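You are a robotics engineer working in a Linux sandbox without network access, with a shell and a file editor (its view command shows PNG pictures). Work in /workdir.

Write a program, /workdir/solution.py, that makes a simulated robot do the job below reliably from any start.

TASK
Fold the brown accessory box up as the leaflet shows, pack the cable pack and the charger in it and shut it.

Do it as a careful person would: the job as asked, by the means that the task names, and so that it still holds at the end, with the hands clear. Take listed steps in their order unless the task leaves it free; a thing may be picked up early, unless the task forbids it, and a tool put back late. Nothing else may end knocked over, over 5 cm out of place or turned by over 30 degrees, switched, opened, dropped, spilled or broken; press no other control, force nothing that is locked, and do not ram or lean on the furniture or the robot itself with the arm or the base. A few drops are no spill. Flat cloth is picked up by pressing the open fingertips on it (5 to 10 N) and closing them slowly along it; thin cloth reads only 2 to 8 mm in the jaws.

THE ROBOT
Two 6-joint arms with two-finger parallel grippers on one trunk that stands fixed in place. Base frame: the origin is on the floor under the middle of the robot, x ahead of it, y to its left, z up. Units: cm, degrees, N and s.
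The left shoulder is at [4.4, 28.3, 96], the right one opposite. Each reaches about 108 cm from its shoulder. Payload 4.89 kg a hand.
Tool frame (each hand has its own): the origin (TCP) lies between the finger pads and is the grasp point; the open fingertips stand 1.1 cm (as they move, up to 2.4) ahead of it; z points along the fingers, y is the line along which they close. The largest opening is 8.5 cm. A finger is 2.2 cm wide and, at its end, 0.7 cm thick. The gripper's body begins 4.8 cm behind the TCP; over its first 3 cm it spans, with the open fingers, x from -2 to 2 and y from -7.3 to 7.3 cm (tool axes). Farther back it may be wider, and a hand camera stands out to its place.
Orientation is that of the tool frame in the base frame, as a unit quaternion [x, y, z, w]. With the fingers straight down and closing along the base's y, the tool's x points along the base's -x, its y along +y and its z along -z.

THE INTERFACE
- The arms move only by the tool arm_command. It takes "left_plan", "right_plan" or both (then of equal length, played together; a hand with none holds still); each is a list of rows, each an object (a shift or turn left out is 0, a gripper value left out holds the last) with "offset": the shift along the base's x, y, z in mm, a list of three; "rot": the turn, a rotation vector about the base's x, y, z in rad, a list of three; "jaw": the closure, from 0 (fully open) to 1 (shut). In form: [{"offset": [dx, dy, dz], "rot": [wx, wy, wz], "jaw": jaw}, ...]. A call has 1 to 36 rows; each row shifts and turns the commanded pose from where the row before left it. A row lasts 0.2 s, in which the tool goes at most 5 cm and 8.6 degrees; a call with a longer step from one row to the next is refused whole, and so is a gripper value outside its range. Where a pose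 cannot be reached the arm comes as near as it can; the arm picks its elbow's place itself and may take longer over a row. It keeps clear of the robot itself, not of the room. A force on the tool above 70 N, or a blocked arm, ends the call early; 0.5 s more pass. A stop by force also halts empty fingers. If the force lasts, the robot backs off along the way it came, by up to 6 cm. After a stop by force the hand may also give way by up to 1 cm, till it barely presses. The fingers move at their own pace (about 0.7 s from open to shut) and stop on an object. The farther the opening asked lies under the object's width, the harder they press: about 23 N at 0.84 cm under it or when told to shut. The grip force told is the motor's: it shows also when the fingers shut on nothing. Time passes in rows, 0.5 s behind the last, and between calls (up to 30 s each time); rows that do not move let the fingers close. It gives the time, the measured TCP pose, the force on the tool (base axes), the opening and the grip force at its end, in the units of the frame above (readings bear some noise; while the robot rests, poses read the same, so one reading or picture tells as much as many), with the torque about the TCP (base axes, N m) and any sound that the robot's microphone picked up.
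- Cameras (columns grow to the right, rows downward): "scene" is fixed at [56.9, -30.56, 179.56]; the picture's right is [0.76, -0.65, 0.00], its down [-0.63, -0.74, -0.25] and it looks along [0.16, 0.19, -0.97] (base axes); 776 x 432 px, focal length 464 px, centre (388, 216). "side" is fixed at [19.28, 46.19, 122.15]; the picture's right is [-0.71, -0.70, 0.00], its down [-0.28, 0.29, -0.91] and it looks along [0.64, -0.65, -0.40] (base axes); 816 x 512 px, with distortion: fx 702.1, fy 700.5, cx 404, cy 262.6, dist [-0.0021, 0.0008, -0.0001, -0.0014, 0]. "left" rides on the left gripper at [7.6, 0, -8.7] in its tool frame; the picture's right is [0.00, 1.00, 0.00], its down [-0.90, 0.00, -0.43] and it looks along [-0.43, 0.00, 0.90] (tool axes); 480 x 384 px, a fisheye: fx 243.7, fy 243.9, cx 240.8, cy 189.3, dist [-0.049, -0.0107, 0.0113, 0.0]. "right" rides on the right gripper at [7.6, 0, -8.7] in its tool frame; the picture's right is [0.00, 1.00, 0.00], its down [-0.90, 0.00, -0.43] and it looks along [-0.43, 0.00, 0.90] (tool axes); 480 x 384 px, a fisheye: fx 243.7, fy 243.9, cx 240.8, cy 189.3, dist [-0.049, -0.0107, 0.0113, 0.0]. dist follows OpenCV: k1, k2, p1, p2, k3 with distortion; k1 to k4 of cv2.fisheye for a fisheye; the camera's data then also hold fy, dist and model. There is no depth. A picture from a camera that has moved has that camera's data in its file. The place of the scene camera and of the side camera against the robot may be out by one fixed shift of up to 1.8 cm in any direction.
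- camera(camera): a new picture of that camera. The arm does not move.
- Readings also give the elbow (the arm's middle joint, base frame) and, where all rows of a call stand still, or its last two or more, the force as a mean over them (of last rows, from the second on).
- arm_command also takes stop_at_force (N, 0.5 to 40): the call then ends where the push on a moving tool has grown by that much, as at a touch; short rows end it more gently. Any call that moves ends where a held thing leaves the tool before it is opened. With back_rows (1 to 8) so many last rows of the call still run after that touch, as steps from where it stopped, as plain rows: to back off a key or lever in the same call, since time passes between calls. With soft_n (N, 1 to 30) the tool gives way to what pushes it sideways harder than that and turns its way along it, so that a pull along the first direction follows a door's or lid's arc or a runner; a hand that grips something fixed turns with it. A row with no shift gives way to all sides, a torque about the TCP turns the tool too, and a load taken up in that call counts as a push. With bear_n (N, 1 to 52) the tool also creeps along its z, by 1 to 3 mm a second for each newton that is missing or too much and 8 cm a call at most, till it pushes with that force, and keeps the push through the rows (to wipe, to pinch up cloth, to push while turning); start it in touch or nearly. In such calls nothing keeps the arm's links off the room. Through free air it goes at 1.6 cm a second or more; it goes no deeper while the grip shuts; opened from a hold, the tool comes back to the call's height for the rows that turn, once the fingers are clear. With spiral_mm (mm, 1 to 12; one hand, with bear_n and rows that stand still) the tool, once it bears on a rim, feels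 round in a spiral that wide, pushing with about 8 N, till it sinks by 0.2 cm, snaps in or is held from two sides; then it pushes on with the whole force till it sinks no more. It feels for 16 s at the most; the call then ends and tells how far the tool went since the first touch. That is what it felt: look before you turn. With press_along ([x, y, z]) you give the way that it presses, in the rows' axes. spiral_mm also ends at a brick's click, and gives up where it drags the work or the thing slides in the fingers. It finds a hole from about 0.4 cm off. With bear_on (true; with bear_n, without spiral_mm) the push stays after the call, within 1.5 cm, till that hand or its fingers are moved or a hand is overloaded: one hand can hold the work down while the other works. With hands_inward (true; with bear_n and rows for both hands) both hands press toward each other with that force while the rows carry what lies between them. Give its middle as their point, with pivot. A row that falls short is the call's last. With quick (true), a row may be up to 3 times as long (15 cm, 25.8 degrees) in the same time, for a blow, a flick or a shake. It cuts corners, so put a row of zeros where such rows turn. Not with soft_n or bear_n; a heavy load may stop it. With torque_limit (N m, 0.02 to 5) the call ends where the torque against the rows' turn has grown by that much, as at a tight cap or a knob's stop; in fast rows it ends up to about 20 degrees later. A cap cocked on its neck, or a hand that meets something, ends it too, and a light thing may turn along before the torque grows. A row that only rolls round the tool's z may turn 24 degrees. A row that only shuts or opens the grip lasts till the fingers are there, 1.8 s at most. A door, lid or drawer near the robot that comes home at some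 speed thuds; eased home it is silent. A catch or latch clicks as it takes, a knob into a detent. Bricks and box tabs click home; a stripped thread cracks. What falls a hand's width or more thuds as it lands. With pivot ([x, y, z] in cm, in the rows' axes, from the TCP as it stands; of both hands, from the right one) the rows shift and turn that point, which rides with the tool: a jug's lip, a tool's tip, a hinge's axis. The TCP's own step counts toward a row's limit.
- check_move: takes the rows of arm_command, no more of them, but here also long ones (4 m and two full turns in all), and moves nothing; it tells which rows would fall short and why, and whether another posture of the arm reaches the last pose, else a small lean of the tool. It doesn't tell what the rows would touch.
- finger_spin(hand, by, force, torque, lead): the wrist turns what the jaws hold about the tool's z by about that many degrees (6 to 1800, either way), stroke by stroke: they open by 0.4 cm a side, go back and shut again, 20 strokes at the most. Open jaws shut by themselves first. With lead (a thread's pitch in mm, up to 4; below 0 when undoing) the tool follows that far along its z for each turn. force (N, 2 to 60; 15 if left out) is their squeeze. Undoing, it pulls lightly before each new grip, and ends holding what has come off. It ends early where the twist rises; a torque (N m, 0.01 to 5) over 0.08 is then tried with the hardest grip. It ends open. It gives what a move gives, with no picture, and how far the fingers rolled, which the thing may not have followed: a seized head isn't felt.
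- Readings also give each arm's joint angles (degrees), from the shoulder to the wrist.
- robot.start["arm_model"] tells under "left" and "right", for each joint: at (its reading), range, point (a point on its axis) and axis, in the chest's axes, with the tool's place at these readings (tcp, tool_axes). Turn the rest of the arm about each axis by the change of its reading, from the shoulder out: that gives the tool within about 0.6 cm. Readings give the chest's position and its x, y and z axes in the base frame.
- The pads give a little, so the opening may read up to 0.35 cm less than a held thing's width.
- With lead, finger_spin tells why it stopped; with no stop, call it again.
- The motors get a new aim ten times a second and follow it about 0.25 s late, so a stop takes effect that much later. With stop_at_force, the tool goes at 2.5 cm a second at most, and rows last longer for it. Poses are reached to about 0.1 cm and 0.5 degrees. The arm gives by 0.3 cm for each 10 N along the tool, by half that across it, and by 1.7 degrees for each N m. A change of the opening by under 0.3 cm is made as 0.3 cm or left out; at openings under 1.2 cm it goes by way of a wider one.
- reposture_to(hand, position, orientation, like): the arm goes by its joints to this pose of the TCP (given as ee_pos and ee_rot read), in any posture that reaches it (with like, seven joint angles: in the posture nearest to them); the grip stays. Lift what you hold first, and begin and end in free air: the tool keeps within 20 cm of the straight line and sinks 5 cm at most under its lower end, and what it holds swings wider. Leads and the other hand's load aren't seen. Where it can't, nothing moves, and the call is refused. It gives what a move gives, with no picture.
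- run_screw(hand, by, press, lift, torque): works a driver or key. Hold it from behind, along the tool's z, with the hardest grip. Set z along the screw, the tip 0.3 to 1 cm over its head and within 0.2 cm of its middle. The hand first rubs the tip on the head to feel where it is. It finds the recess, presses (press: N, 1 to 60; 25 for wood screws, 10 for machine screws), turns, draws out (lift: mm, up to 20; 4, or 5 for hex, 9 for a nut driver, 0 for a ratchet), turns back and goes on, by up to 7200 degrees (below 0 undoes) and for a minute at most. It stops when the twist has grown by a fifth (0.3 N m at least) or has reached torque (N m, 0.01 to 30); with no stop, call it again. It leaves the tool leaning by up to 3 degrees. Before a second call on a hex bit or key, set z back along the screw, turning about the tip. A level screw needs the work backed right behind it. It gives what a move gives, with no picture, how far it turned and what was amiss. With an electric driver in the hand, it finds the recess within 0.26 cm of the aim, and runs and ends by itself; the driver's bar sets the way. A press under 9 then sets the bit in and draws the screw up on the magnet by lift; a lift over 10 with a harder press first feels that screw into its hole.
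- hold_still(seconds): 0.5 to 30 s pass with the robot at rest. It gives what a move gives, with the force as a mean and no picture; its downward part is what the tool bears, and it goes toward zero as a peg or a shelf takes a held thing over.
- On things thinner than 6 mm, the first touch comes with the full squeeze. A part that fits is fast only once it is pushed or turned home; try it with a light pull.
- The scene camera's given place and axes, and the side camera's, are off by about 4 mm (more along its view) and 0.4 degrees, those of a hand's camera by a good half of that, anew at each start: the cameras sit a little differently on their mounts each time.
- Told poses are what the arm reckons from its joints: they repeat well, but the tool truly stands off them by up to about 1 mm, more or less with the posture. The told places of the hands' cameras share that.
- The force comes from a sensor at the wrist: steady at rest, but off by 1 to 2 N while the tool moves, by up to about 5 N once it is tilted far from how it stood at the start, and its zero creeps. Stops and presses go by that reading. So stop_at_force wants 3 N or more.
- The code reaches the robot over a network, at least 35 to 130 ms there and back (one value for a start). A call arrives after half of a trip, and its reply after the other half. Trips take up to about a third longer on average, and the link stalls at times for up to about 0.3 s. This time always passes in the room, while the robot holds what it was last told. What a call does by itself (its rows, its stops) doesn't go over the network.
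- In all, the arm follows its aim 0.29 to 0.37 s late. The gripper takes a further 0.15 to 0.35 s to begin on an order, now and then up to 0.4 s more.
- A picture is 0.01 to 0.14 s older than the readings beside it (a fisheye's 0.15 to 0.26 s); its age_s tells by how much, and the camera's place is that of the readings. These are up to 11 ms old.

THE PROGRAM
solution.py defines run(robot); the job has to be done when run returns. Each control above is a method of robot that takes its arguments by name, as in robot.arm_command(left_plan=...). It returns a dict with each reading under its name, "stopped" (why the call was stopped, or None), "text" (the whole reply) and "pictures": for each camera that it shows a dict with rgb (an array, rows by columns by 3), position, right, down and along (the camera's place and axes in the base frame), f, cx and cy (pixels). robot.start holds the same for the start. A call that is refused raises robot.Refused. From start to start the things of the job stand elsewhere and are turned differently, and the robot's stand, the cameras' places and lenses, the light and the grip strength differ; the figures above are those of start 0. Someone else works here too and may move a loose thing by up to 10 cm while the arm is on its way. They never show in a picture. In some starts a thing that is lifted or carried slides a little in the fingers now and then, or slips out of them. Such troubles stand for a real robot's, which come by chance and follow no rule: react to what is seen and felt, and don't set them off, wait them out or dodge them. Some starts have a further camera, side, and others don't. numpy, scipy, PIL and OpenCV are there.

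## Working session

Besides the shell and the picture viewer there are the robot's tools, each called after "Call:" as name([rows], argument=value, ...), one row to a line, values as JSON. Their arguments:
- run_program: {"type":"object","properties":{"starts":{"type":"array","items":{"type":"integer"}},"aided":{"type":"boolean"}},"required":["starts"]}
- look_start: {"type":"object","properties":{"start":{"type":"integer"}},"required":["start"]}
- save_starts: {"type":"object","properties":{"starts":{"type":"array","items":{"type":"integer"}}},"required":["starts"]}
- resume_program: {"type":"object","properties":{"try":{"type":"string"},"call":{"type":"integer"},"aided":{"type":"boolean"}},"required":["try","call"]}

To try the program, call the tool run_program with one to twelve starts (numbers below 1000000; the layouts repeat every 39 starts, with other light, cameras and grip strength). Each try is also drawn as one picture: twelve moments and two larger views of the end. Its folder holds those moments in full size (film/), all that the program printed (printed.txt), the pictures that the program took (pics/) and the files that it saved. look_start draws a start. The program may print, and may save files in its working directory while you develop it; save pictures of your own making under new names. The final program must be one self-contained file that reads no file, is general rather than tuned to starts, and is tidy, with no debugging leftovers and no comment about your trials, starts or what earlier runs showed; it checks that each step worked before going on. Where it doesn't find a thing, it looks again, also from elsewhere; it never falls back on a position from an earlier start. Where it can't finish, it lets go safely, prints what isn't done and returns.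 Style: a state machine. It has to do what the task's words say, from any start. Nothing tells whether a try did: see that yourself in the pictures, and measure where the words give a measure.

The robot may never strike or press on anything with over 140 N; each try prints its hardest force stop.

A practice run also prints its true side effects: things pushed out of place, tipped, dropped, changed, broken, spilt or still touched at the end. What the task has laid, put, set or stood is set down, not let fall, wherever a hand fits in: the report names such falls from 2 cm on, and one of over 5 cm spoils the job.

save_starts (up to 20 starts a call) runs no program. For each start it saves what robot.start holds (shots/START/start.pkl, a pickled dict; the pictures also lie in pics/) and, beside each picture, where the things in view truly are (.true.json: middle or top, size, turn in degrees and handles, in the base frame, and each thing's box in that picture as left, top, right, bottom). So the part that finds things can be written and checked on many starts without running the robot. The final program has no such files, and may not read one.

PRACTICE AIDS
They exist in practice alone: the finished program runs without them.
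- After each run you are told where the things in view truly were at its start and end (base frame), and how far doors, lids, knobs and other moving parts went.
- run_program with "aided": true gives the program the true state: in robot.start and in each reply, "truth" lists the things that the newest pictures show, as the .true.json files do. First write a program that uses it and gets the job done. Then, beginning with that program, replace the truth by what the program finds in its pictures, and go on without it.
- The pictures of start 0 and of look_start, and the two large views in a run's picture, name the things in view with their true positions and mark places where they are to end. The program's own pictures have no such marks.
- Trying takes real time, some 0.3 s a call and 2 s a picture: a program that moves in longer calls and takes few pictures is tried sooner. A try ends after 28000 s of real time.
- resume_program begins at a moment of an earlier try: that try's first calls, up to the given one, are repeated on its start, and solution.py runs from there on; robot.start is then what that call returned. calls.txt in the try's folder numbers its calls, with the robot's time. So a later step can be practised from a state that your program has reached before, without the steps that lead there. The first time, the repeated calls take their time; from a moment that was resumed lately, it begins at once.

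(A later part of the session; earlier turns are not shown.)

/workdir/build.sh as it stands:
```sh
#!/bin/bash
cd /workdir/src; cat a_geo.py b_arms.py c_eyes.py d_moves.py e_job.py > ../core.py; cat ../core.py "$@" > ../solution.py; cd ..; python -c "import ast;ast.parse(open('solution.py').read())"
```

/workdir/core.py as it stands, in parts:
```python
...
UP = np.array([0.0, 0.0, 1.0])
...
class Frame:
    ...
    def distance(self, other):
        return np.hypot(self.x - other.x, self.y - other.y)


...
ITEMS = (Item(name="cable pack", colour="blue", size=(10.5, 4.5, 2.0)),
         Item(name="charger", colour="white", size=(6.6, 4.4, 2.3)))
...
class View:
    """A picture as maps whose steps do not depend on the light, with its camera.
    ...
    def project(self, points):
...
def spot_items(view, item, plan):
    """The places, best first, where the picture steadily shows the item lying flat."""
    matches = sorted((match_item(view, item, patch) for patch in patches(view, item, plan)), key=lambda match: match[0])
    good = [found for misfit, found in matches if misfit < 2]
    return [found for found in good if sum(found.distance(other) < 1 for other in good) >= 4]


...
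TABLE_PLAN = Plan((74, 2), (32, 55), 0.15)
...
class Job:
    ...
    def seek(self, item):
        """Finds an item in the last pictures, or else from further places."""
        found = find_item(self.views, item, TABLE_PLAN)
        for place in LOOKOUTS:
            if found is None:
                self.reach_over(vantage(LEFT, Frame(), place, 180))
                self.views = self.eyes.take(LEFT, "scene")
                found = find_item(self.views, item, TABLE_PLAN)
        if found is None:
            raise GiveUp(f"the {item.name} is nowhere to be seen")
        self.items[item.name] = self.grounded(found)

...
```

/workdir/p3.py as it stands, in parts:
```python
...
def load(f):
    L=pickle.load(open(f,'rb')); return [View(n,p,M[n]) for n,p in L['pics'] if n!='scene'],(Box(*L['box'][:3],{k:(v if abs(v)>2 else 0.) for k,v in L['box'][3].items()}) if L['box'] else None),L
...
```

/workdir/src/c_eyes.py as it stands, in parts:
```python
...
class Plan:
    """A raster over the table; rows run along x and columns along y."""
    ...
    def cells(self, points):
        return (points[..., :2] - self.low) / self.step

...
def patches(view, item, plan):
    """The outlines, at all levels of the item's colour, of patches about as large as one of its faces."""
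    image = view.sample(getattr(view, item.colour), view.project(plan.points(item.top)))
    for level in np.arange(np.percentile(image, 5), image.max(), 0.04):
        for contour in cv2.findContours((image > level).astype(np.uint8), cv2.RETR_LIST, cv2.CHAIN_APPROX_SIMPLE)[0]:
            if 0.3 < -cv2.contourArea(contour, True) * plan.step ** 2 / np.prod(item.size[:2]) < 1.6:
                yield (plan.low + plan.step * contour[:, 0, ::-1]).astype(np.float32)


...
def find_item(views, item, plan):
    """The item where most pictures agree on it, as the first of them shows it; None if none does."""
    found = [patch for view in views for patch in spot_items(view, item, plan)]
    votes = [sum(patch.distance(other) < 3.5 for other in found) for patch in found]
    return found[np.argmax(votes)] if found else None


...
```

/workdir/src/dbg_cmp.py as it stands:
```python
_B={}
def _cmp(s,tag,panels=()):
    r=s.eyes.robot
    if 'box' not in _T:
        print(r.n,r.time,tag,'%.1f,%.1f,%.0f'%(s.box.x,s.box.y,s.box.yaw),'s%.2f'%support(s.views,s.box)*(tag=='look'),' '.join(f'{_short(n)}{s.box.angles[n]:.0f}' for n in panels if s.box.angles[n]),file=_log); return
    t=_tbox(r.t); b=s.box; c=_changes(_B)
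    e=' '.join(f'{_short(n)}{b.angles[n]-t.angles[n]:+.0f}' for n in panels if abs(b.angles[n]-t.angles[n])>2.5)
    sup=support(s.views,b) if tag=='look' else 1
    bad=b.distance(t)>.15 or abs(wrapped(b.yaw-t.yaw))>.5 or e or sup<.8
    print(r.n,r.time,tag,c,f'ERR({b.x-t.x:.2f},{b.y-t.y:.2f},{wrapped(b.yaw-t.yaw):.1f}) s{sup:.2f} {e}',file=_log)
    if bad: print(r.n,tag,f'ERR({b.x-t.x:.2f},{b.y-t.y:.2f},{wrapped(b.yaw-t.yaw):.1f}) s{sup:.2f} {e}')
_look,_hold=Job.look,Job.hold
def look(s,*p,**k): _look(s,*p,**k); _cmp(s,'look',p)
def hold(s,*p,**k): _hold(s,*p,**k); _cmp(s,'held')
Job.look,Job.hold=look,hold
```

Call:
run_program(starts=[118,123,87,88,89,90,92,93])

```text
start 118: the program ran to its end; ended at 704 s after 301 calls; force stops 0; side effects: none; picture: runs/050_start118/film.png
truly, at the start (base frame, cm): brown accessory box middle [69.8, -8.3, 74.1], turned 160.0 degrees; cable pack middle [81.4, 22.5, 75.0], turned -112.0 degrees; brown accessory box inside top [69.7, -8.5, 74.3], turned 160.0 degrees; charger middle [62.6, 18.6, 75.1], turned -28.0 degrees; brown accessory box back wall middle [66.1, -18.5, 74.1], turned to -0.0 degrees (shut 90.0, open 0.0); brown accessory box lid middle [62.6, -28.2, 74.1], turned to -0.0 degrees (shut 90.0, open 0.0); brown accessory box right back ear middle [54.1, -14.1, 74.1], turned to 0.0 degrees (shut 90.0, open 0.0); brown accessory box right lid wing middle [51.4, -24.5, 74.1], turned to 0.0 degrees (shut 90.0, open 0.0); brown accessory box right side middle [57.7, -4.0, 74.1], turned to 0.0 degrees (shut 90.0, open 0.0); brown accessory box left back ear middle [78.2, -22.8, 74.1], turned to 0.0 degrees (shut 90.0, open 0.0); brown accessory box left lid wing middle [73.5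, -32.5, 74.1], turned to 0.0 degrees (shut 90.0, open 0.0); brown accessory box lid flap middle [59.2, -37.4, 74.1], turned to 0.0 degrees (shut 90.0, open 0.0); brown accessory box right front ear middle [61.4, 6.2, 74.1], turned to -0.0 degrees (shut 90.0, open 0.0); brown accessory box left side middle [81.8, -12.7, 74.1], turned to 0.0 degrees (shut 90.0, open 0.0); brown accessory box front wall middle [73.5, 1.9, 74.1], turned to -0.0 degrees (shut 90.0, open 0.0); brown accessory box wall top middle [74.5, 4.7, 74.1], turned to -0.0 degrees (shut 90.0, open 0.0)
truly, at the end (base frame, cm): brown accessory box middle [62.9, -6.7, 74.1], turned 180.0 degrees; cable pack middle [60.3, -7.0, 75.3], turned 180.0 degrees; brown accessory box inside top [62.9, -6.8, 74.3], turned 180.0 degrees; charger middle [67.3, -7.0, 75.4], turned -90.0 degrees; brown accessory box wall top middle [62.9, 1.2, 79.5], turned to 89.8 degrees (shut 90.0, open 0.0); brown accessory box lid middle [62.9, -7.4, 79.4], turned to 92.8 degrees (shut 90.0, open 0.0); brown accessory box lid flap middle [62.9, 0.4, 77.1], turned to 86.9 degrees (shut 90.0, open 0.0); brown accessory box front wall middle [62.9, 1.5, 76.8], turned to 89.5 degrees (shut 90.0, open 0.0); brown accessory box back wall middle [62.9, -14.9, 76.8], turned to 87.7 degrees (shut 90.0, open 0.0); brown accessory box inner wall middle [62.9, 0.8, 76.8], turned to 89.4 degrees (shut 90.0, open 0.0); brown accessory box left front ear middle [70.1, 1.1, 76.8], turned to 89.6 degrees (shut 90.0, open 0.0); brown accessory box left back ear middle [70.1, -14.5, 76.8], turned to 89.5 degrees (shut 90.0, open 0.0); brown accessory box right front ear middle [55.7, 1.2, 76.8], turned to 89.6 degrees (shut 90.0, open 0.0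); brown accessory box right back ear middle [55.6, -14.5, 76.8], turned to 89.5 degrees (shut 90.0, open 0.0); brown accessory box left lid wing middle [72.4, -7.1, 77.3], turned to 96.5 degrees (shut 90.0, open 0.0); brown accessory box left side middle [73.0, -6.7, 76.8], turned to 90.0 degrees (shut 90.0, open 0.0)
truly, parts that move: brown accessory box back wall turns from 90 (shut) to 0 (open) degrees: -0 at the start, -0 to 90.5 on the way, 87.7 at the end; brown accessory box lid turns from 90 (shut) to 0 (open) degrees: -0 at the start, -0.1 to 92.8 on the way, 92.8 at the end; brown accessory box right back ear turns from 90 (shut) to 0 (open) degrees: 0 at the start, -68 to 145.1 on the way, 89.5 at the end; brown accessory box right lid wing turns from 90 (shut) to 0 (open) degrees: 0 at the start, 0 to 165.3 on the way, 96.5 at the end; brown accessory box right side turns from 90 (shut) to 0 (open) degrees: 0 at the start, 0 to 157.7 on the way, 89.7 at the end; brown accessory box left back ear turns from 90 (shut) to 0 (open) degrees: 0 at the start, -65.1 to 146.5 on the way, 89.5 at the end; brown accessory box left lid wing turns from 90 (shut) to 0 (open) degrees: 0 at the start, 0 to 165.2 on the way, 96.5 at the end; brown accessory box lid flap turns from 90 (shut) to 0 (open) degrees: 0 at the start, 0 to 116.9 on the way, 86.9 at the end
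Trouble in packing the cable pack and the charger: stopped in row 6 (left hand): the held thing left the tool; the commanded pose is now the measured one
Trouble in packing the cable pack and the charger: the charger is not between the fingers
Trouble in packing the cable pack and the charger: stopped in row 8 (left hand): the held thing left the tool; the commanded pose is now the measured one

start 123: the program ran to its end; ended at 218 s after 115 calls; force stops 0; side effects: none; picture: runs/050_start123/film.png
truly, at the start (base frame, cm): brown accessory box middle [66.4, -19.1, 74.1], turned 160.0 degrees; cable pack middle [87.1, 2.8, 75.0], turned 134.0 degrees; brown accessory box inside top [66.3, -19.3, 74.3], turned 160.0 degrees; charger middle [66.3, 8.5, 75.1], turned -77.0 degrees; brown accessory box back wall middle [62.7, -29.3, 74.1], turned to -0.0 degrees (shut 90.0, open 0.0); brown accessory box lid middle [59.2, -39.0, 74.1], turned to 0.0 degrees (shut 90.0, open 0.0); brown accessory box right back ear middle [50.7, -24.9, 74.1], turned to 0.0 degrees (shut 90.0, open 0.0); brown accessory box right lid wing middle [48.1, -35.4, 74.1], turned to 0.0 degrees (shut 90.0, open 0.0); brown accessory box left back ear middle [74.8, -33.6, 74.1], turned to 0.0 degrees (shut 90.0, open 0.0); brown accessory box right side middle [54.3, -14.8, 74.1], turned to 0.0 degrees (shut 90.0, open 0.0); brown accessory box left lid wing middle [70.2, -43.3, 74.1], turned to 0.0 degrees (shut 90.0, open 0.0); brown accessory box lid flap middle [55.9, -48.3, 74.1], turned to 0.0 degrees (shut 90.0, open 0.0); brown accessory box left side middle [78.4, -23.4, 74.1], turned to 0.0 degrees (shut 90.0, open 0.0); brown accessory box right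 front ear middle [57.9, -4.7, 74.1], turned to -0.0 degrees (shut 90.0, open 0.0); brown accessory box front wall middle [70.0, -8.9, 74.1], turned to -0.0 degrees (shut 90.0, open 0.0); brown accessory box inner wall middle [72.0, -3.3, 74.1], turned to -0.0 degrees (shut 90.0, open 0.0)
truly, at the end (base frame, cm): brown accessory box middle [66.4, -19.1, 74.1], turned 160.0 degrees; cable pack middle [87.4, 3.0, 75.0], turned 133.0 degrees; brown accessory box inside top [66.3, -19.3, 74.3], turned 160.0 degrees; charger middle [57.1, 23.5, 75.1], turned -90.0 degrees; brown accessory box front wall middle [70.0, -8.9, 74.1], turned to -0.0 degrees (shut 90.0, open 0.0); brown accessory box back wall middle [62.7, -29.3, 74.1], turned to -0.0 degrees (shut 90.0, open 0.0); brown accessory box wall top middle [71.0, -6.1, 74.1], turned to -0.0 degrees (shut 90.0, open 0.0); brown accessory box inner wall middle [72.0, -3.3, 74.1], turned to -0.0 degrees (shut 90.0, open 0.0); brown accessory box left front ear middle [82.0, -13.3, 74.1], turned to -0.0 degrees (shut 90.0, open 0.0); brown accessory box left back ear middle [74.8, -33.6, 74.1], turned to 0.0 degrees (shut 90.0, open 0.0); brown accessory box lid middle [59.2, -39.0, 74.1], turned to 0.0 degrees (shut 90.0, open 0.0); brown accessory box left lid wing middle [70.2, -43.3, 74.1], turned to 0.0 degrees (shut 90.0, open 0.0); brown accessory box left side middle [78.4, -23.4, 74.1], turned to 0.0 degrees (shut 90.0, open 0.0); brown accessory box right front ear middle [57.9, -4.7, 74.1], turned to -0.0 degrees (shut 90.0, open 0.0); brown accessory box right back ear middle [50.7, -24.9, 74.1], turned to 0.0 degrees (shut 90.0, open 0.0); brown accessory box right lid wing middle [48.1, -35.4, 74.1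], turned to 0.0 degrees (shut 90.0, open 0.0)
truly, parts that move: brown accessory box back wall turns from 90 (shut) to 0 (open) degrees: -0 at the start, -0 to -0 on the way, -0 at the end; brown accessory box lid turns from 90 (shut) to 0 (open) degrees: 0 at the start, 0 to 0 on the way, 0 at the end; brown accessory box right back ear turns from 90 (shut) to 0 (open) degrees: 0 at the start, 0 to 0 on the way, 0 at the end; brown accessory box right lid wing turns from 90 (shut) to 0 (open) degrees: 0 at the start, 0 to 0 on the way, 0 at the end; brown accessory box left back ear turns from 90 (shut) to 0 (open) degrees: 0 at the start, 0 to 0 on the way, 0 at the end; brown accessory box right side turns from 90 (shut) to 0 (open) degrees: 0 at the start, 0 to 0 on the way, 0 at the end; brown accessory box left lid wing turns from 90 (shut) to 0 (open) degrees: 0 at the start, 0 to 0 on the way, 0 at the end; brown accessory box lid flap turns from 90 (shut) to 0 (open) degrees: 0 at the start, 0 to 0 on the way, 0 at the end
Stopped, as putting the cable pack aside failed 6 times. Not done: folding the sides, folding the ears, folding the front wall, folding the lid's wings and flap, packing the cable pack and the charger, shutting the box.

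start 87: the program ran to its end; ended at 725 s after 297 calls; force stops 0; side effects: none; picture: runs/050_start87/film.png
truly, at the start (base frame, cm): brown accessory box middle [75.3, -23.1, 74.1], turned -175.0 degrees; cable pack middle [88.7, 2.2, 75.0], turned 162.0 degrees; brown accessory box inside top [75.3, -23.3, 74.3], turned -175.0 degrees; charger middle [72.0, 6.0, 75.1], turned -12.0 degrees; brown accessory box right lid wing middle [65.4, -45.5, 74.1], turned to 0.0 degrees (shut 90.0, open 0.0); brown accessory box right back ear middle [63.4, -34.9, 74.1], turned to 0.0 degrees (shut 90.0, open 0.0); brown accessory box lid middle [77.1, -44.2, 74.1], turned to 0.0 degrees (shut 90.0, open 0.0); brown accessory box lid flap middle [77.9, -54.0, 74.1], turned to 0.0 degrees (shut 90.0, open 0.0); brown accessory box back wall middle [76.2, -33.9, 74.1], turned to -0.0 degrees (shut 90.0, open 0.0); brown accessory box right side middle [62.5, -24.2, 74.1], turned to 0.0 degrees (shut 90.0, open 0.0); brown accessory box left lid wing middle [88.8, -43.5, 74.1], turned to 0.0 degrees (shut 90.0, open 0.0); brown accessory box inner wall middle [73.9, -6.4, 74.1], turned to -0.0 degrees (shut 90.0, open 0.0); brown accessory box left back ear middle [89.0, -32.8, 74.1], turned to 0.0 degrees (shut 90.0, open 0.0); brown accessory box wall top middle [74.2, -9.3, 74.1], turned to -0.0 degrees (shut 90.0, open 0.0); brown accessory box right front ear middle [61.7, -13.4, 74.1], turned to -0.0 degrees (shut 90.0, open 0.0); brown accessory box left side middle [88.1, -22.1, 74.1], turned to 0.0 degrees (shut 90.0, open 0.0)
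truly, at the end (base frame, cm): brown accessory box middle [69.1, -6.4, 74.1], turned -180.0 degrees; cable pack middle [66.4, -6.9, 75.3], turned 180.0 degrees; brown accessory box inside top [69.1, -6.6, 74.3], turned -180.0 degrees; charger middle [73.5, -6.7, 75.4], turned 90.0 degrees; brown accessory box wall top middle [69.1, 1.4, 79.5], turned to 88.3 degrees (shut 90.0, open 0.0); brown accessory box lid middle [69.1, -7.2, 79.4], turned to 92.7 degrees (shut 90.0, open 0.0); brown accessory box lid flap middle [69.1, 0.6, 77.2], turned to 87.1 degrees (shut 90.0, open 0.0); brown accessory box back wall middle [69.1, -14.7, 76.8], turned to 87.6 degrees (shut 90.0, open 0.0); brown accessory box front wall middle [69.1, 1.7, 76.8], turned to 89.5 degrees (shut 90.0, open 0.0); brown accessory box inner wall middle [69.1, 1.0, 76.9], turned to 90.9 degrees (shut 90.0, open 0.0); brown accessory box left back ear middle [76.4, -14.3, 76.8], turned to 89.5 degrees (shut 90.0, open 0.0); brown accessory box left front ear middle [76.3, 1.4, 76.8], turned to 89.6 degrees (shut 90.0, open 0.0); brown accessory box right back ear middle [61.9, -14.3, 76.8], turned to 89.5 degrees (shut 90.0, open 0.0); brown accessory box right front ear middle [61.9, 1.4, 76.8], turned to 89.6 degrees (shut 90.0, open 0.0); brown accessory box left lid wing middle [78.6, -6.8, 77.4], turned to 95.6 degrees (shut 90.0, open 0.0); brown accessory box left side middle [79.3, -6.4, 76.8], turned to 89.5 degrees (shut 90.0, open 0.0)
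truly, parts that move: brown accessory box right lid wing turns from 90 (shut) to 0 (open) degrees: 0 at the start, 0 to 164.3 on the way, 96 at the end; brown accessory box right back ear turns from 90 (shut) to 0 (open) degrees: 0 at the start, -68.5 to 145.2 on the way, 89.5 at the end; brown accessory box lid turns from 90 (shut) to 0 (open) degrees: 0 at the start, -0.1 to 92.7 on the way, 92.7 at the end; brown accessory box lid flap turns from 90 (shut) to 0 (open) degrees: 0 at the start, 0 to 116.7 on the way, 87.1 at the end; brown accessory box back wall turns from 90 (shut) to 0 (open) degrees: -0 at the start, -0.4 to 90.5 on the way, 87.6 at the end; brown accessory box right side turns from 90 (shut) to 0 (open) degrees: 0 at the start, 0 to 157.9 on the way, 89.7 at the end; brown accessory box left lid wing turns from 90 (shut) to 0 (open) degrees: 0 at the start, 0 to 163.4 on the way, 95.6 at the end; brown accessory box inner wall turns from 90 (shut) to 0 (open) degrees: -0 at the start, -0 to 109.6 on the way, 90.9 at the end
Trouble in folding the sides: the charger is not between the fingers

start 88: the program ran to its end; ended at 642 s after 276 calls; force stops 0; side effects: none; picture: runs/050_start88/film.png
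truly, at the start (base frame, cm): brown accessory box middle [75.2, -21.7, 74.1], turned 162.0 degrees; cable pack middle [86.4, 12.4, 75.0], turned -93.0 degrees; brown accessory box inside top [75.2, -21.9, 74.3], turned 162.0 degrees; charger middle [58.6, 26.8, 75.1], turned -169.0 degrees; brown accessory box right back ear middle [59.8, -28.1, 74.1], turned to 0.0 degrees (shut 90.0, open 0.0); brown accessory box right lid wing middle [57.5, -38.6, 74.1], turned to 0.0 degrees (shut 90.0, open 0.0); brown accessory box right side middle [63.0, -17.9, 74.1], turned to 0.0 degrees (shut 90.0, open 0.0); brown accessory box back wall middle [71.9, -32.1, 74.1], turned to -0.0 degrees (shut 90.0, open 0.0); brown accessory box lid middle [68.8, -41.9, 74.1], turned to 0.0 degrees (shut 90.0, open 0.0); brown accessory box lid flap middle [65.8, -51.3, 74.1], turned to 0.0 degrees (shut 90.0, open 0.0); brown accessory box right front ear middle [66.3, -7.6, 74.1], turned to -0.0 degrees (shut 90.0, open 0.0); brown accessory box left lid wing middle [79.9, -45.8, 74.1], turned to 0.0 degrees (shut 90.0, open 0.0); brown accessory box left back ear middle [84.2, -35.9, 74.1], turned to 0.0 degrees (shut 90.0, open 0.0); brown accessory box front wall middle [78.5, -11.4, 74.1], turned to -0.0 degrees (shut 90.0, open 0.0); brown accessory box left side middle [87.4, -25.6, 74.1], turned to 0.0 degrees (shut 90.0, open 0.0); brown accessory box wall top middle [79.4, -8.6, 74.1], turned to -0.0 degrees (shut 90.0, open 0.0)
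truly, at the end (base frame, cm): brown accessory box middle [60.0, -6.5, 74.1], turned -180.0 degrees; cable pack middle [57.3, -6.9, 75.3], turned -180.0 degrees; brown accessory box inside top [60.0, -6.7, 74.3], turned -180.0 degrees; charger middle [64.5, -6.8, 75.4], turned -90.0 degrees; brown accessory box wall top middle [60.0, 1.3, 79.5], turned to 89.4 degrees (shut 90.0, open 0.0); brown accessory box lid middle [60.0, -7.2, 79.3], turned to 93.5 degrees (shut 90.0, open 0.0); brown accessory box back wall middle [60.0, -14.8, 76.8], turned to 87.7 degrees (shut 90.0, open 0.0); brown accessory box front wall middle [60.0, 1.7, 76.8], turned to 89.5 degrees (shut 90.0, open 0.0); brown accessory box inner wall middle [60.0, 0.9, 76.9], turned to 89.9 degrees (shut 90.0, open 0.0); brown accessory box lid flap middle [60.0, 0.5, 76.9], turned to 86.3 degrees (shut 90.0, open 0.0); brown accessory box left back ear middle [67.2, -14.4, 76.8], turned to 89.5 degrees (shut 90.0, open 0.0); brown accessory box left front ear middle [67.2, 1.3, 76.8], turned to 89.6 degrees (shut 90.0, open 0.0); brown accessory box right back ear middle [52.8, -14.4, 76.8], turned to 89.5 degrees (shut 90.0, open 0.0); brown accessory box right front ear middle [52.8, 1.3, 76.8], turned to 89.6 degrees (shut 90.0, open 0.0); brown accessory box left lid wing middle [69.5, -6.9, 77.2], turned to 95.7 degrees (shut 90.0, open 0.0); brown accessory box left side middle [70.2, -6.5, 76.8], turned to 89.5 degrees (shut 90.0, open 0.0)
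truly, parts that move: brown accessory box right back ear turns from 90 (shut) to 0 (open) degrees: 0 at the start, -67.6 to 146.1 on the way, 89.5 at the end; brown accessory box right lid wing turns from 90 (shut) to 0 (open) degrees: 0 at the start, 0 to 162.9 on the way, 95.4 at the end; brown accessory box right side turns from 90 (shut) to 0 (open) degrees: 0 at the start, 0 to 157.6 on the way, 89.8 at the end; brown accessory box back wall turns from 90 (shut) to 0 (open) degrees: -0 at the start, -0.4 to 90.5 on the way, 87.7 at the end; brown accessory box lid turns from 90 (shut) to 0 (open) degrees: 0 at the start, -0.2 to 93.5 on the way, 93.5 at the end; brown accessory box lid flap turns from 90 (shut) to 0 (open) degrees: 0 at the start, 0 to 115.8 on the way, 86.3 at the end; brown accessory box right front ear turns from 90 (shut) to 0 (open) degrees: -0 at the start, -67.6 to 145.3 on the way, 89.6 at the end; brown accessory box left lid wing turns from 90 (shut) to 0 (open) degrees: 0 at the start, 0 to 163.9 on the way, 95.7 at the end

start 89: the program ran to its end; ended at 673 s after 291 calls; force stops 0; side effects: none; picture: runs/050_start89/film.png
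truly, at the start (base frame, cm): brown accessory box middle [73.0, -24.1, 74.1], turned 177.0 degrees; cable pack middle [86.0, 13.9, 75.0], turned -31.0 degrees; brown accessory box inside top [73.0, -24.3, 74.3], turned 177.0 degrees; charger middle [73.3, 2.1, 75.1], turned -55.0 degrees; brown accessory box back wall middle [72.3, -34.9, 74.1], turned to -0.0 degrees (shut 90.0, open 0.0); brown accessory box lid middle [71.7, -45.2, 74.1], turned to 0.0 degrees (shut 90.0, open 0.0); brown accessory box right lid wing middle [60.0, -44.8, 74.1], turned to 0.0 degrees (shut 90.0, open 0.0); brown accessory box right back ear middle [59.6, -34.1, 74.1], turned to 0.0 degrees (shut 90.0, open 0.0); brown accessory box left lid wing middle [83.4, -46.2, 74.1], turned to 0.0 degrees (shut 90.0, open 0.0); brown accessory box left back ear middle [85.1, -35.6, 74.1], turned to 0.0 degrees (shut 90.0, open 0.0); brown accessory box lid flap middle [71.2, -55.0, 74.1], turned to 0.0 degrees (shut 90.0, open 0.0); brown accessory box right side middle [60.2, -23.4, 74.1], turned to 0.0 degrees (shut 90.0, open 0.0); brown accessory box left side middle [85.8, -24.9, 74.1], turned to 0.0 degrees (shut 90.0, open 0.0); brown accessory box front wall middle [73.6, -13.3, 74.1], turned to -0.0 degrees (shut 90.0, open 0.0); brown accessory box right front ear middle [60.8, -12.6, 74.1], turned to -0.0 degrees (shut 90.0, open 0.0); brown accessory box wall top middle [73.8, -10.3, 74.1], turned to -0.0 degrees (shut 90.0, open 0.0)
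truly, at the end (base frame, cm): brown accessory box middle [64.2, -6.7, 74.1], turned -180.0 degrees; cable pack middle [61.6, -6.9, 75.3], turned -180.0 degrees; brown accessory box inside top [64.2, -6.8, 74.3], turned -180.0 degrees; charger middle [68.6, -6.9, 75.4], turned -90.0 degrees; brown accessory box wall top middle [64.2, 1.2, 79.5], turned to 86.6 degrees (shut 90.0, open 0.0); brown accessory box lid middle [64.2, -7.4, 79.2], turned to 93.8 degrees (shut 90.0, open 0.0); brown accessory box back wall middle [64.2, -14.9, 76.8], turned to 87.7 degrees (shut 90.0, open 0.0); brown accessory box front wall middle [64.2, 1.5, 76.8], turned to 89.5 degrees (shut 90.0, open 0.0); brown accessory box inner wall middle [64.2, 0.8, 76.9], turned to 92.6 degrees (shut 90.0, open 0.0); brown accessory box lid flap middle [64.2, 0.4, 76.8], turned to 86.0 degrees (shut 90.0, open 0.0); brown accessory box left back ear middle [71.4, -14.5, 76.8], turned to 89.5 degrees (shut 90.0, open 0.0); brown accessory box left front ear middle [71.4, 1.2, 76.8], turned to 89.6 degrees (shut 90.0, open 0.0); brown accessory box right back ear middle [57.0, -14.5, 76.8], turned to 89.5 degrees (shut 90.0, open 0.0); brown accessory box right front ear middle [57.0, 1.2, 76.8], turned to 89.6 degrees (shut 90.0, open 0.0); brown accessory box left lid wing middle [73.7, -7.1, 77.2], turned to 96.2 degrees (shut 90.0, open 0.0); brown accessory box left side middle [74.4, -6.6, 76.8], turned to 89.9 degrees (shut 90.0, open 0.0)
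truly, parts that move: brown accessory box back wall turns from 90 (shut) to 0 (open) degrees: -0 at the start, -0.1 to 90.5 on the way, 87.7 at the end; brown accessory box lid turns from 90 (shut) to 0 (open) degrees: 0 at the start, -0.1 to 93.8 on the way, 93.8 at the end; brown accessory box right lid wing turns from 90 (shut) to 0 (open) degrees: 0 at the start, 0 to 165.4 on the way, 97.2 at the end; brown accessory box right back ear turns from 90 (shut) to 0 (open) degrees: 0 at the start, -71.8 to 145.5 on the way, 89.5 at the end; brown accessory box left lid wing turns from 90 (shut) to 0 (open) degrees: 0 at the start, 0 to 164.2 on the way, 96.2 at the end; brown accessory box left back ear turns from 90 (shut) to 0 (open) degrees: 0 at the start, -68.4 to 147 on the way, 89.5 at the end; brown accessory box lid flap turns from 90 (shut) to 0 (open) degrees: 0 at the start, 0 to 115.5 on the way, 86 at the end; brown accessory box right side turns from 90 (shut) to 0 (open) degrees: 0 at the start, 0 to 158.9 on the way, 89.8 at the end
Trouble in folding the sides: stopped in row 9 (left hand): the held thing left the tool; the commanded pose is now the measured one

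start 90: the program ran to its end; ended at 674 s after 271 calls; force stops 0; side effects: none; picture: runs/050_start90/film.png
truly, at the start (base frame, cm): brown accessory box middle [76.5, -12.2, 74.1], turned 172.0 degrees; cable pack middle [90.2, 22.3, 75.0], turned 113.0 degrees; brown accessory box inside top [76.5, -12.4, 74.3], turned 172.0 degrees; charger middle [66.3, 16.4, 75.1], turned -4.0 degrees; brown accessory box right lid wing middle [61.9, -31.9, 74.1], turned to 0.0 degrees (shut 90.0, open 0.0); brown accessory box right back ear middle [62.4, -21.1, 74.1], turned to 0.0 degrees (shut 90.0, open 0.0); brown accessory box lid middle [73.6, -33.2, 74.1], turned to 0.0 degrees (shut 90.0, open 0.0); brown accessory box back wall middle [75.0, -23.0, 74.1], turned to -0.0 degrees (shut 90.0, open 0.0); brown accessory box lid flap middle [72.3, -42.9, 74.1], turned to 0.0 degrees (shut 90.0, open 0.0); brown accessory box right side middle [63.8, -10.5, 74.1], turned to 0.0 degrees (shut 90.0, open 0.0); brown accessory box left lid wing middle [85.2, -35.1, 74.1], turned to 0.0 degrees (shut 90.0, open 0.0); brown accessory box right front ear middle [65.3, 0.2, 74.1], turned to -0.0 degrees (shut 90.0, open 0.0); brown accessory box left back ear middle [87.7, -24.7, 74.1], turned to 0.0 degrees (shut 90.0, open 0.0); brown accessory box inner wall middle [78.8, 4.3, 74.1], turned to -0.0 degrees (shut 90.0, open 0.0); brown accessory box left side middle [89.2, -14.0, 74.1], turned to 0.0 degrees (shut 90.0, open 0.0); brown accessory box front wall middle [78.0, -1.5, 74.1], turned to -0.0 degrees (shut 90.0, open 0.0)
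truly, at the end (base frame, cm): brown accessory box middle [68.7, -6.5, 74.1], turned 180.0 degrees; cable pack middle [66.2, -6.9, 75.3], turned 0.0 degrees; brown accessory box inside top [68.7, -6.7, 74.3], turned 180.0 degrees; charger middle [73.2, -6.8, 75.4], turned 90.0 degrees; brown accessory box wall top middle [68.8, 1.3, 79.4], turned to 91.0 degrees (shut 90.0, open 0.0); brown accessory box lid middle [68.7, -7.2, 79.2], turned to 94.4 degrees (shut 90.0, open 0.0); brown accessory box back wall middle [68.7, -14.8, 76.8], turned to 87.8 degrees (shut 90.0, open 0.0); brown accessory box front wall middle [68.8, 1.7, 76.8], turned to 89.5 degrees (shut 90.0, open 0.0); brown accessory box inner wall middle [68.8, 0.9, 76.8], turned to 88.2 degrees (shut 90.0, open 0.0); brown accessory box left back ear middle [75.9, -14.4, 76.8], turned to 89.5 degrees (shut 90.0, open 0.0); brown accessory box lid flap middle [68.8, 0.5, 76.7], turned to 85.4 degrees (shut 90.0, open 0.0); brown accessory box left front ear middle [76.0, 1.3, 76.8], turned to 89.6 degrees (shut 90.0, open 0.0); brown accessory box right back ear middle [61.4, -14.3, 76.8], turned to 89.5 degrees (shut 90.0, open 0.0); brown accessory box right front ear middle [61.6, 1.4, 76.8], turned to 89.6 degrees (shut 90.0, open 0.0); brown accessory box left lid wing middle [78.2, -7.0, 77.1], turned to 97.1 degrees (shut 90.0, open 0.0); brown accessory box left side middle [78.9, -6.6, 76.8], turned to 89.8 degrees (shut 90.0, open 0.0)
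truly, parts that move: brown accessory box right lid wing turns from 90 (shut) to 0 (open) degrees: 0 at the start, 0 to 165.7 on the way, 96.9 at the end; brown accessory box right back ear turns from 90 (shut) to 0 (open) degrees: 0 at the start, -68 to 145.4 on the way, 89.5 at the end; brown accessory box lid turns from 90 (shut) to 0 (open) degrees: 0 at the start, 0 to 94.4 on the way, 94.4 at the end; brown accessory box back wall turns from 90 (shut) to 0 (open) degrees: -0 at the start, -0.2 to 90.5 on the way, 87.8 at the end; brown accessory box lid flap turns from 90 (shut) to 0 (open) degrees: 0 at the start, 0 to 113.5 on the way, 85.4 at the end; brown accessory box right side turns from 90 (shut) to 0 (open) degrees: 0 at the start, 0 to 157.7 on the way, 89.7 at the end; brown accessory box left lid wing turns from 90 (shut) to 0 (open) degrees: 0 at the start, 0 to 166.3 on the way, 97.1 at the end; brown accessory box right front ear turns from 90 (shut) to 0 (open) degrees: -0 at the start, -68.1 to 144.5 on the way, 89.6 at the end

start 92: the program ran to its end; ended at 685 s after 286 calls; force stops 0; side effects: none; picture: runs/050_start92/film.png
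truly, at the start (base frame, cm): brown accessory box middle [84.8, -16.9, 74.1], turned 167.0 degrees; cable pack middle [82.1, 11.3, 75.0], turned -179.0 degrees; brown accessory box inside top [84.7, -17.1, 74.3], turned 167.0 degrees; charger middle [79.8, 23.1, 75.1], turned -166.0 degrees; brown accessory box right back ear middle [69.8, -24.4, 74.1], turned to 0.0 degrees (shut 90.0, open 0.0); brown accessory box right side middle [72.3, -13.9, 74.1], turned to 0.0 degrees (shut 90.0, open 0.0); brown accessory box right lid wing middle [68.4, -35.1, 74.1], turned to 0.0 degrees (shut 90.0, open 0.0); brown accessory box right front ear middle [74.8, -3.5, 74.1], turned to -0.0 degrees (shut 90.0, open 0.0); brown accessory box back wall middle [82.2, -27.4, 74.1], turned to -0.0 degrees (shut 90.0, open 0.0); brown accessory box lid middle [79.9, -37.5, 74.1], turned to 0.0 degrees (shut 90.0, open 0.0)
truly, at the end (base frame, cm): brown accessory box middle [68.8, -6.6, 74.1], turned 180.0 degrees; cable pack middle [66.3, -6.9, 75.3], turned 179.0 degrees; brown accessory box inside top [68.8, -6.7, 74.3], turned 180.0 degrees; charger middle [73.3, -6.8, 75.4], turned -90.0 degrees; brown accessory box wall top middle [68.9, 1.3, 79.5], turned to 87.8 degrees (shut 90.0, open 0.0); brown accessory box lid middle [68.8, -7.3, 79.2], turned to 93.8 degrees (shut 90.0, open 0.0); brown accessory box back wall middle [68.7, -14.8, 76.8], turned to 87.7 degrees (shut 90.0, open 0.0); brown accessory box front wall middle [68.9, 1.6, 76.8], turned to 89.5 degrees (shut 90.0, open 0.0); brown accessory box inner wall middle [68.8, 0.9, 76.9], turned to 91.4 degrees (shut 90.0, open 0.0); brown accessory box lid flap middle [68.8, 0.4, 76.8], turned to 86.0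 degrees (shut 90.0, open 0.0); brown accessory box left back ear middle [75.9, -14.5, 76.8], turned to 89.5 degrees (shut 90.0, open 0.0); brown accessory box left front ear middle [76.1, 1.2, 76.8], turned to 89.6 degrees (shut 90.0, open 0.0); brown accessory box right front ear middle [61.6, 1.3, 76.8], turned to 89.6 degrees (shut 90.0, open 0.0); brown accessory box right back ear middle [61.5, -14.4, 76.8], turned to 89.5 degrees (shut 90.0, open 0.0); brown accessory box left lid wing middle [78.2, -7.1, 77.2], turned to 97.0 degrees (shut 90.0, open 0.0); brown accessory box left side middle [78.9, -6.7, 76.8], turned to 89.9 degrees (shut 90.0, open 0.0)
truly, parts that move: brown accessory box right back ear turns from 90 (shut) to 0 (open) degrees: 0 at the start, -71.8 to 144.7 on the way, 89.5 at the end; brown accessory box right side turns from 90 (shut) to 0 (open) degrees: 0 at the start, 0 to 158.9 on the way, 89.5 at the end; brown accessory box right lid wing turns from 90 (shut) to 0 (open) degrees: 0 at the start, 0 to 163.7 on the way, 95.9 at the end; brown accessory box right front ear turns from 90 (shut) to 0 (open) degrees: -0 at the start, -71.8 to 143.5 on the way, 89.6 at the end; brown accessory box back wall turns from 90 (shut) to 0 (open) degrees: -0 at the start, -0.5 to 90.5 on the way, 87.7 at the end; brown accessory box lid turns from 90 (shut) to 0 (open) degrees: 0 at the start, -0.2 to 93.8 on the way, 93.8 at the end; brown accessory box lid flap turns from 90 (shut) to 0 (open) degrees: 0 at the start, 0 to 115.5 on the way, 86 at the end; brown accessory box front wall turns from 90 (shut) to 0 (open) degrees: -0 at the start, -0 to 90.4 on the way, 89.5 at the end

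start 93: the program ran to its end; ended at 685 s after 300 calls; force stops 0; side effects: none; picture: runs/050_start93/film.png
truly, at the start (base frame, cm): brown accessory box middle [82.0, -13.7, 74.1], turned 151.0 degrees; cable pack middle [91.5, 14.5, 75.0], turned -105.0 degrees; brown accessory box inside top [81.9, -13.9, 74.3], turned 151.0 degrees; charger middle [77.6, 14.0, 75.1], turned -71.0 degrees; brown accessory box lid middle [71.8, -32.2, 74.1], turned to 0.0 degrees (shut 90.0, open 0.0); brown accessory box back wall middle [76.8, -23.2, 74.1], turned to -0.0 degrees (shut 90.0, open 0.0); brown accessory box left lid wing middle [81.9, -38.2, 74.1], turned to 0.0 degrees (shut 90.0, open 0.0); brown accessory box lid flap middle [67.0, -40.9, 74.1], turned to 0.0 degrees (shut 90.0, open 0.0); brown accessory box right lid wing middle [61.3, -26.9, 74.1], turned to 0.0 degrees (shut 90.0, open 0.0); brown accessory box left back ear middle [88.0, -29.3, 74.1], turned to 0.0 degrees (shut 90.0, open 0.0); brown accessory box right back ear middle [65.6, -17.0, 74.1], turned to 0.0 degrees (shut 90.0, open 0.0); brown accessory box left side middle [93.2, -19.9, 74.1], turned to 0.0 degrees (shut 90.0, open 0.0); brown accessory box right side middle [70.8, -7.6, 74.1], turned to 0.0 degrees (shut 90.0, open 0.0); leaflet middle [108.9, -36.2, 87.3], turned -96.0 degrees; brown accessory box front wall middle [87.2, -4.3, 74.1], turned to -0.0 degrees (shut 90.0, open 0.0); brown accessory box right front ear middle [76.0, 1.9, 74.1], turned to -0.0 degrees (shut 90.0, open 0.0)
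truly, at the end (base frame, cm): brown accessory box middle [69.1, -6.8, 74.1], turned 180.0 degrees; cable pack middle [66.5, -6.9, 75.3], turned -180.0 degrees; brown accessory box inside top [69.1, -6.9, 74.3], turned 180.0 degrees; charger middle [73.4, -7.0, 75.4], turned -90.0 degrees; brown accessory box wall top middle [69.1, 1.1, 79.5], turned to 88.2 degrees (shut 90.0, open 0.0); brown accessory box lid middle [69.1, -7.5, 79.3], turned to 93.0 degrees (shut 90.0, open 0.0); brown accessory box back wall middle [69.1, -15.0, 76.8], turned to 87.7 degrees (shut 90.0, open 0.0); brown accessory box lid flap middle [69.1, 0.3, 77.0], turned to 86.7 degrees (shut 90.0, open 0.0); brown accessory box front wall middle [69.1, 1.4, 76.8], turned to 89.5 degrees (shut 90.0, open 0.0); brown accessory box inner wall middle [69.1, 0.7, 76.9], turned to 91.0 degrees (shut 90.0, open 0.0); brown accessory box left back ear middle [76.3, -14.6, 76.8], turned to 89.5 degrees (shut 90.0, open 0.0); brown accessory box left front ear middle [76.3, 1.1, 76.8], turned to 89.6 degrees (shut 90.0, open 0.0); brown accessory box right back ear middle [61.9, -14.6, 76.8], turned to 89.5 degrees (shut 90.0, open 0.0); brown accessory box right front ear middle [61.9, 1.1, 76.8], turned to 89.6 degrees (shut 90.0, open 0.0); brown accessory box left lid wing middle [78.6, -7.2, 77.3], turned to 94.4 degrees (shut 90.0, open 0.0); brown accessory box left side middle [79.3, -6.8, 76.8], turned to 89.7 degrees (shut 90.0, open 0.0)
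truly, parts that move: brown accessory box lid turns from 90 (shut) to 0 (open) degrees: 0 at the start, -0.1 to 93 on the way, 93 at the end; brown accessory box back wall turns from 90 (shut) to 0 (open) degrees: -0 at the start, -0.2 to 90.5 on the way, 87.7 at the end; brown accessory box left lid wing turns from 90 (shut) to 0 (open) degrees: 0 at the start, 0 to 162 on the way, 94.4 at the end; brown accessory box lid flap turns from 90 (shut) to 0 (open) degrees: 0 at the start, 0 to 114.8 on the way, 86.7 at the end; brown accessory box right lid wing turns from 90 (shut) to 0 (open) degrees: 0 at the start, 0 to 165 on the way, 96 at the end; brown accessory box left back ear turns from 90 (shut) to 0 (open) degrees: 0 at the start, -65.5 to 145.3 on the way, 89.5 at the end; brown accessory box right back ear turns from 90 (shut) to 0 (open) degrees: 0 at the start, -68.4 to 145.8 on the way, 89.5 at the end; brown accessory box left side turns from 90 (shut) to 0 (open) degrees: 0 at the start, 0 to 157 on the way, 89.7 at the end
Trouble in folding the sides: the cable pack is not between the fingers
```

```bash
cd /workdir; grep -n "set_down\|grip" runs/050_start123/log.txt | head -12 | cut -c1-200; grep -h "set_down" runs/050_start{87,88,90}/log.txt | grep -v ",[37]\.[0-9])" | cut -c1-130 | awk '{print $4,$5,$6}' | tr '\n' ';'
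```

```text
10:18 25.7 put_aside/carry/grip  L(-9.5,25.8,0.3) F0,0,2 w4.4 rF-0,-0,0  
11:19 27.8 put_aside/carry/set_down  L(-23.2,36.9,3.2) F0,-0,-1 w4.4 rF-0,0,0  
12:20 30.4 d_sides/prepare/put_aside/carry/set_down  L(-23.2,36.9,0.3) F-0,-0,0 w4.4 rF-1,-0,0  
13:21 32.1 put_aside/carry/grip  L(-23.2,36.9,0.3) F-0,-0,0 w5.4 rF-0,-0,0  
20:30 48.3 put_aside/carry/grip  L(12.1,27.6,0.4) F0,0,-0 w4.4 rF0,0,-0  
21:31 52.1 put_aside/carry/set_down  L(-23.2,36.8,3.4) F1,0,-0 w4.4 rF0,-0,-0  
22:32 53.5 d_sides/prepare/put_aside/carry/set_down  L(-23.2,36.9,2.7) F1,0,0 w4.4 rF-0,0,0  
23:33 54.6 d_sides/prepare/put_aside/carry/set_down  L(-23.2,36.9,2.7) F1,0,1 w4.4 rF-0,-0,0  
24:34 58.3 put_aside/carry/set_down  L(12.1,27.6,3.3) F0,0,-1 w4.4 rF0,0,1  
25:35 60.7 d_sides/prepare/put_aside/carry/set_down  L(12.1,27.6,0.9) F-1,0,0 w4.4 rF0,0,1  
26:36 62.4 put_aside/carry/grip  L(12.1,27.6,0.9) F-0,0,-0 w5.5 rF-0,0,1  
33:45 78.0 put_aside/carry/grip  L(12.1,27.6,0.4) F0,-0,-0 w4.4 rF-0,0,-0  
L(-5.4,47.1,0.3) F0,2,1 w4.4;L(6.5,46.2,0.4) F2,0,0 w4.2;L(-2.7,-0.4,0.6) F0,1,2 w4.1;L(4.2,-0.3,0.5) F-1,1,1 w4.4;L(-14.8,42.8,0.2) F-1,-0,0 w4.4;L(-2.7,-0.4,0.5) F-0,0,1 w4.4;L(4.2,-0.3,0.6) F0,-0,1 w4.4;L(-15.5,34.0,0.2) F1,0,1 w4.4;L(-2.6,-0.5,0.5) F0,0,3 w4.4;L(4.2,-0.3,1.0) F0,-0,2 w4.4;
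```

```bash
cd /workdir && cat > p7.py <<'E'
import sys,pickle
from core import *
from PIL import Image
d=pickle.load(open(sys.argv[1],'rb'))
V=[View(n,p,np.zeros(6)) for n,p in d['pics']]
ims=[]
for v in V:
    im=v.picture['rgb'].copy()
    for it in ITEMS:
        S=spot_items(v,it,TABLE_PLAN)
        print(v.name,it.name,Counter((round(s.x),round(s.y)) for s in S))
        for s in S: cv2.circle(im,tuple(v.project(s.origin+2*UP).round().astype(int).tolist()),18,(255,0,0),1)
    ims.append(im)
Image.fromarray(np.hstack(ims[:2])).save('/tmp/m.png')
E
python p7.py runs/050_start123/look024.pkl
```

```text
left cable pack Counter({(87, 3): 18})
left charger Counter()
right cable pack Counter({(88, 3): 14})
right charger Counter({(46, -51): 11, (45, -51): 1})
```

View /tmp/m.png

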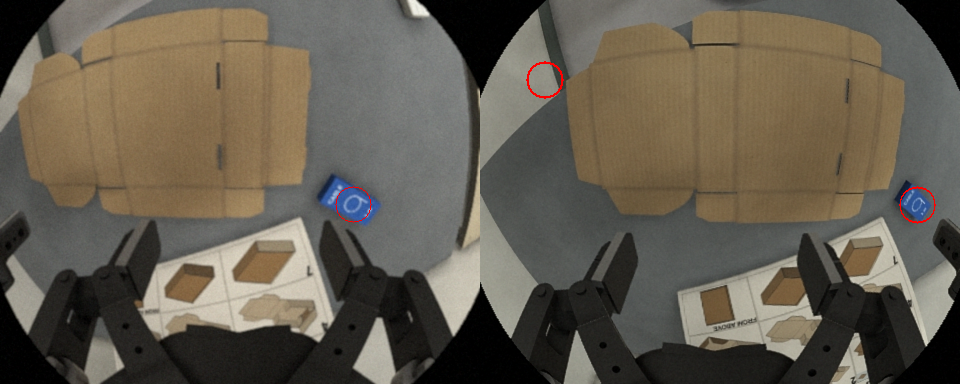

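```bash
cd /workdir && python - <<'E'
p='src/c_eyes.py'; s=open(p).read()
s=s.replace('''            if 0.3 < -cv2.contourArea(contour, True) * plan.step ** 2 / np.prod(item.size[:2]) < 1.6:
                yield (plan.low + plan.step * contour[:, 0, ::-1]).astype(np.float32)
''','''            cells = contour[:, 0, ::-1]
            if (0.3 < -cv2.contourArea(contour, True) * plan.step ** 2 / np.prod(item.size[:2]) < 1.6
                    and cells.min() > 0 and np.all(cells + 1 < plan.shape)):
                yield (plan.low + plan.step * cells).astype(np.float32)
''').replace("of patches about as large as one of its faces","of whole patches about as large as its faces")
open(p,'w').write(s)
p='src/e_job.py'; s=open(p).read()
s=s.replace('''        """Finds an item in the last pictures, or else from further places."""
        found = find_item(self.views, item, TABLE_PLAN)
''','''        """Finds an item in the last pictures, near where it was, or else anywhere from further places."""
        found = find_item(self.views, item, Plan(item.origin, (18, 18), 0.15) if item.name in self.items else TABLE_PLAN)
''')
open(p,'w').write(s)
E
./build.sh dbg_truth.py dbg_cmp.py; cat > p11.py <<'E'
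import sys,pickle,glob
from core import *
# false positives: more than one cluster per item in a look
n=0
for f in sorted(glob.glob('runs/0[45][09]_start*/look0[0-5]*.pkl')):
    d=pickle.load(open(f,'rb')); V=[View(n_,p,np.zeros(6)) for n_,p in d['pics']]
    for it in ITEMS:
        S=[s for v in V for s in spot_items(v,it,TABLE_PLAN)]; n+=1
        if S and max(s.distance(S[0]) for s in S)>4: print(f[5:],it.name,Counter((round(s.x/4)*4,round(s.y/4)*4) for s in S))
print(n)
E
OMP_NUM_THREADS=1 python p11.py
```

```text
346
```

```bash
cd /workdir && python -c "
from PIL import Image
a=Image.open('runs/049_start84/pics/000_side.png');print(a.size);a.save('/tmp/m.png')"; awk 'length>120{print FILENAME":"FNR": "$0}' src/[a-e]_*.py; python -m pyflakes core.py 2>&1 | head
```

```text
(816, 512)
src/d_moves.py:100:         azimuth = min((-270, -90, 90, 270, 450), key=lambda a: max(abs(a + yaw - 180 + 20 * SIGN[hand]) for yaw in ends))
src/d_moves.py:181:                        *[straddle(wall(front), 8.4, lean, (0, -5, 0)) for front, lean in ((60, 30), (75, 30), (90, 35))],
src/e_job.py:113:             box = max((locate_box(views, self.box.bent(shape)) for shape in shapes), key=lambda box: support(views, box))
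src/e_job.py:130:         found = find_item(self.views, item, Plan(item.origin, (18, 18), 0.15) if item.name in self.items else TABLE_PLAN)
src/e_job.py:226:         self.table_end = find_table_end(wide[0], edge, self.box.solids() + [item.footprint() for item in self.items.values()])
python3.13: No module named pyflakes
```

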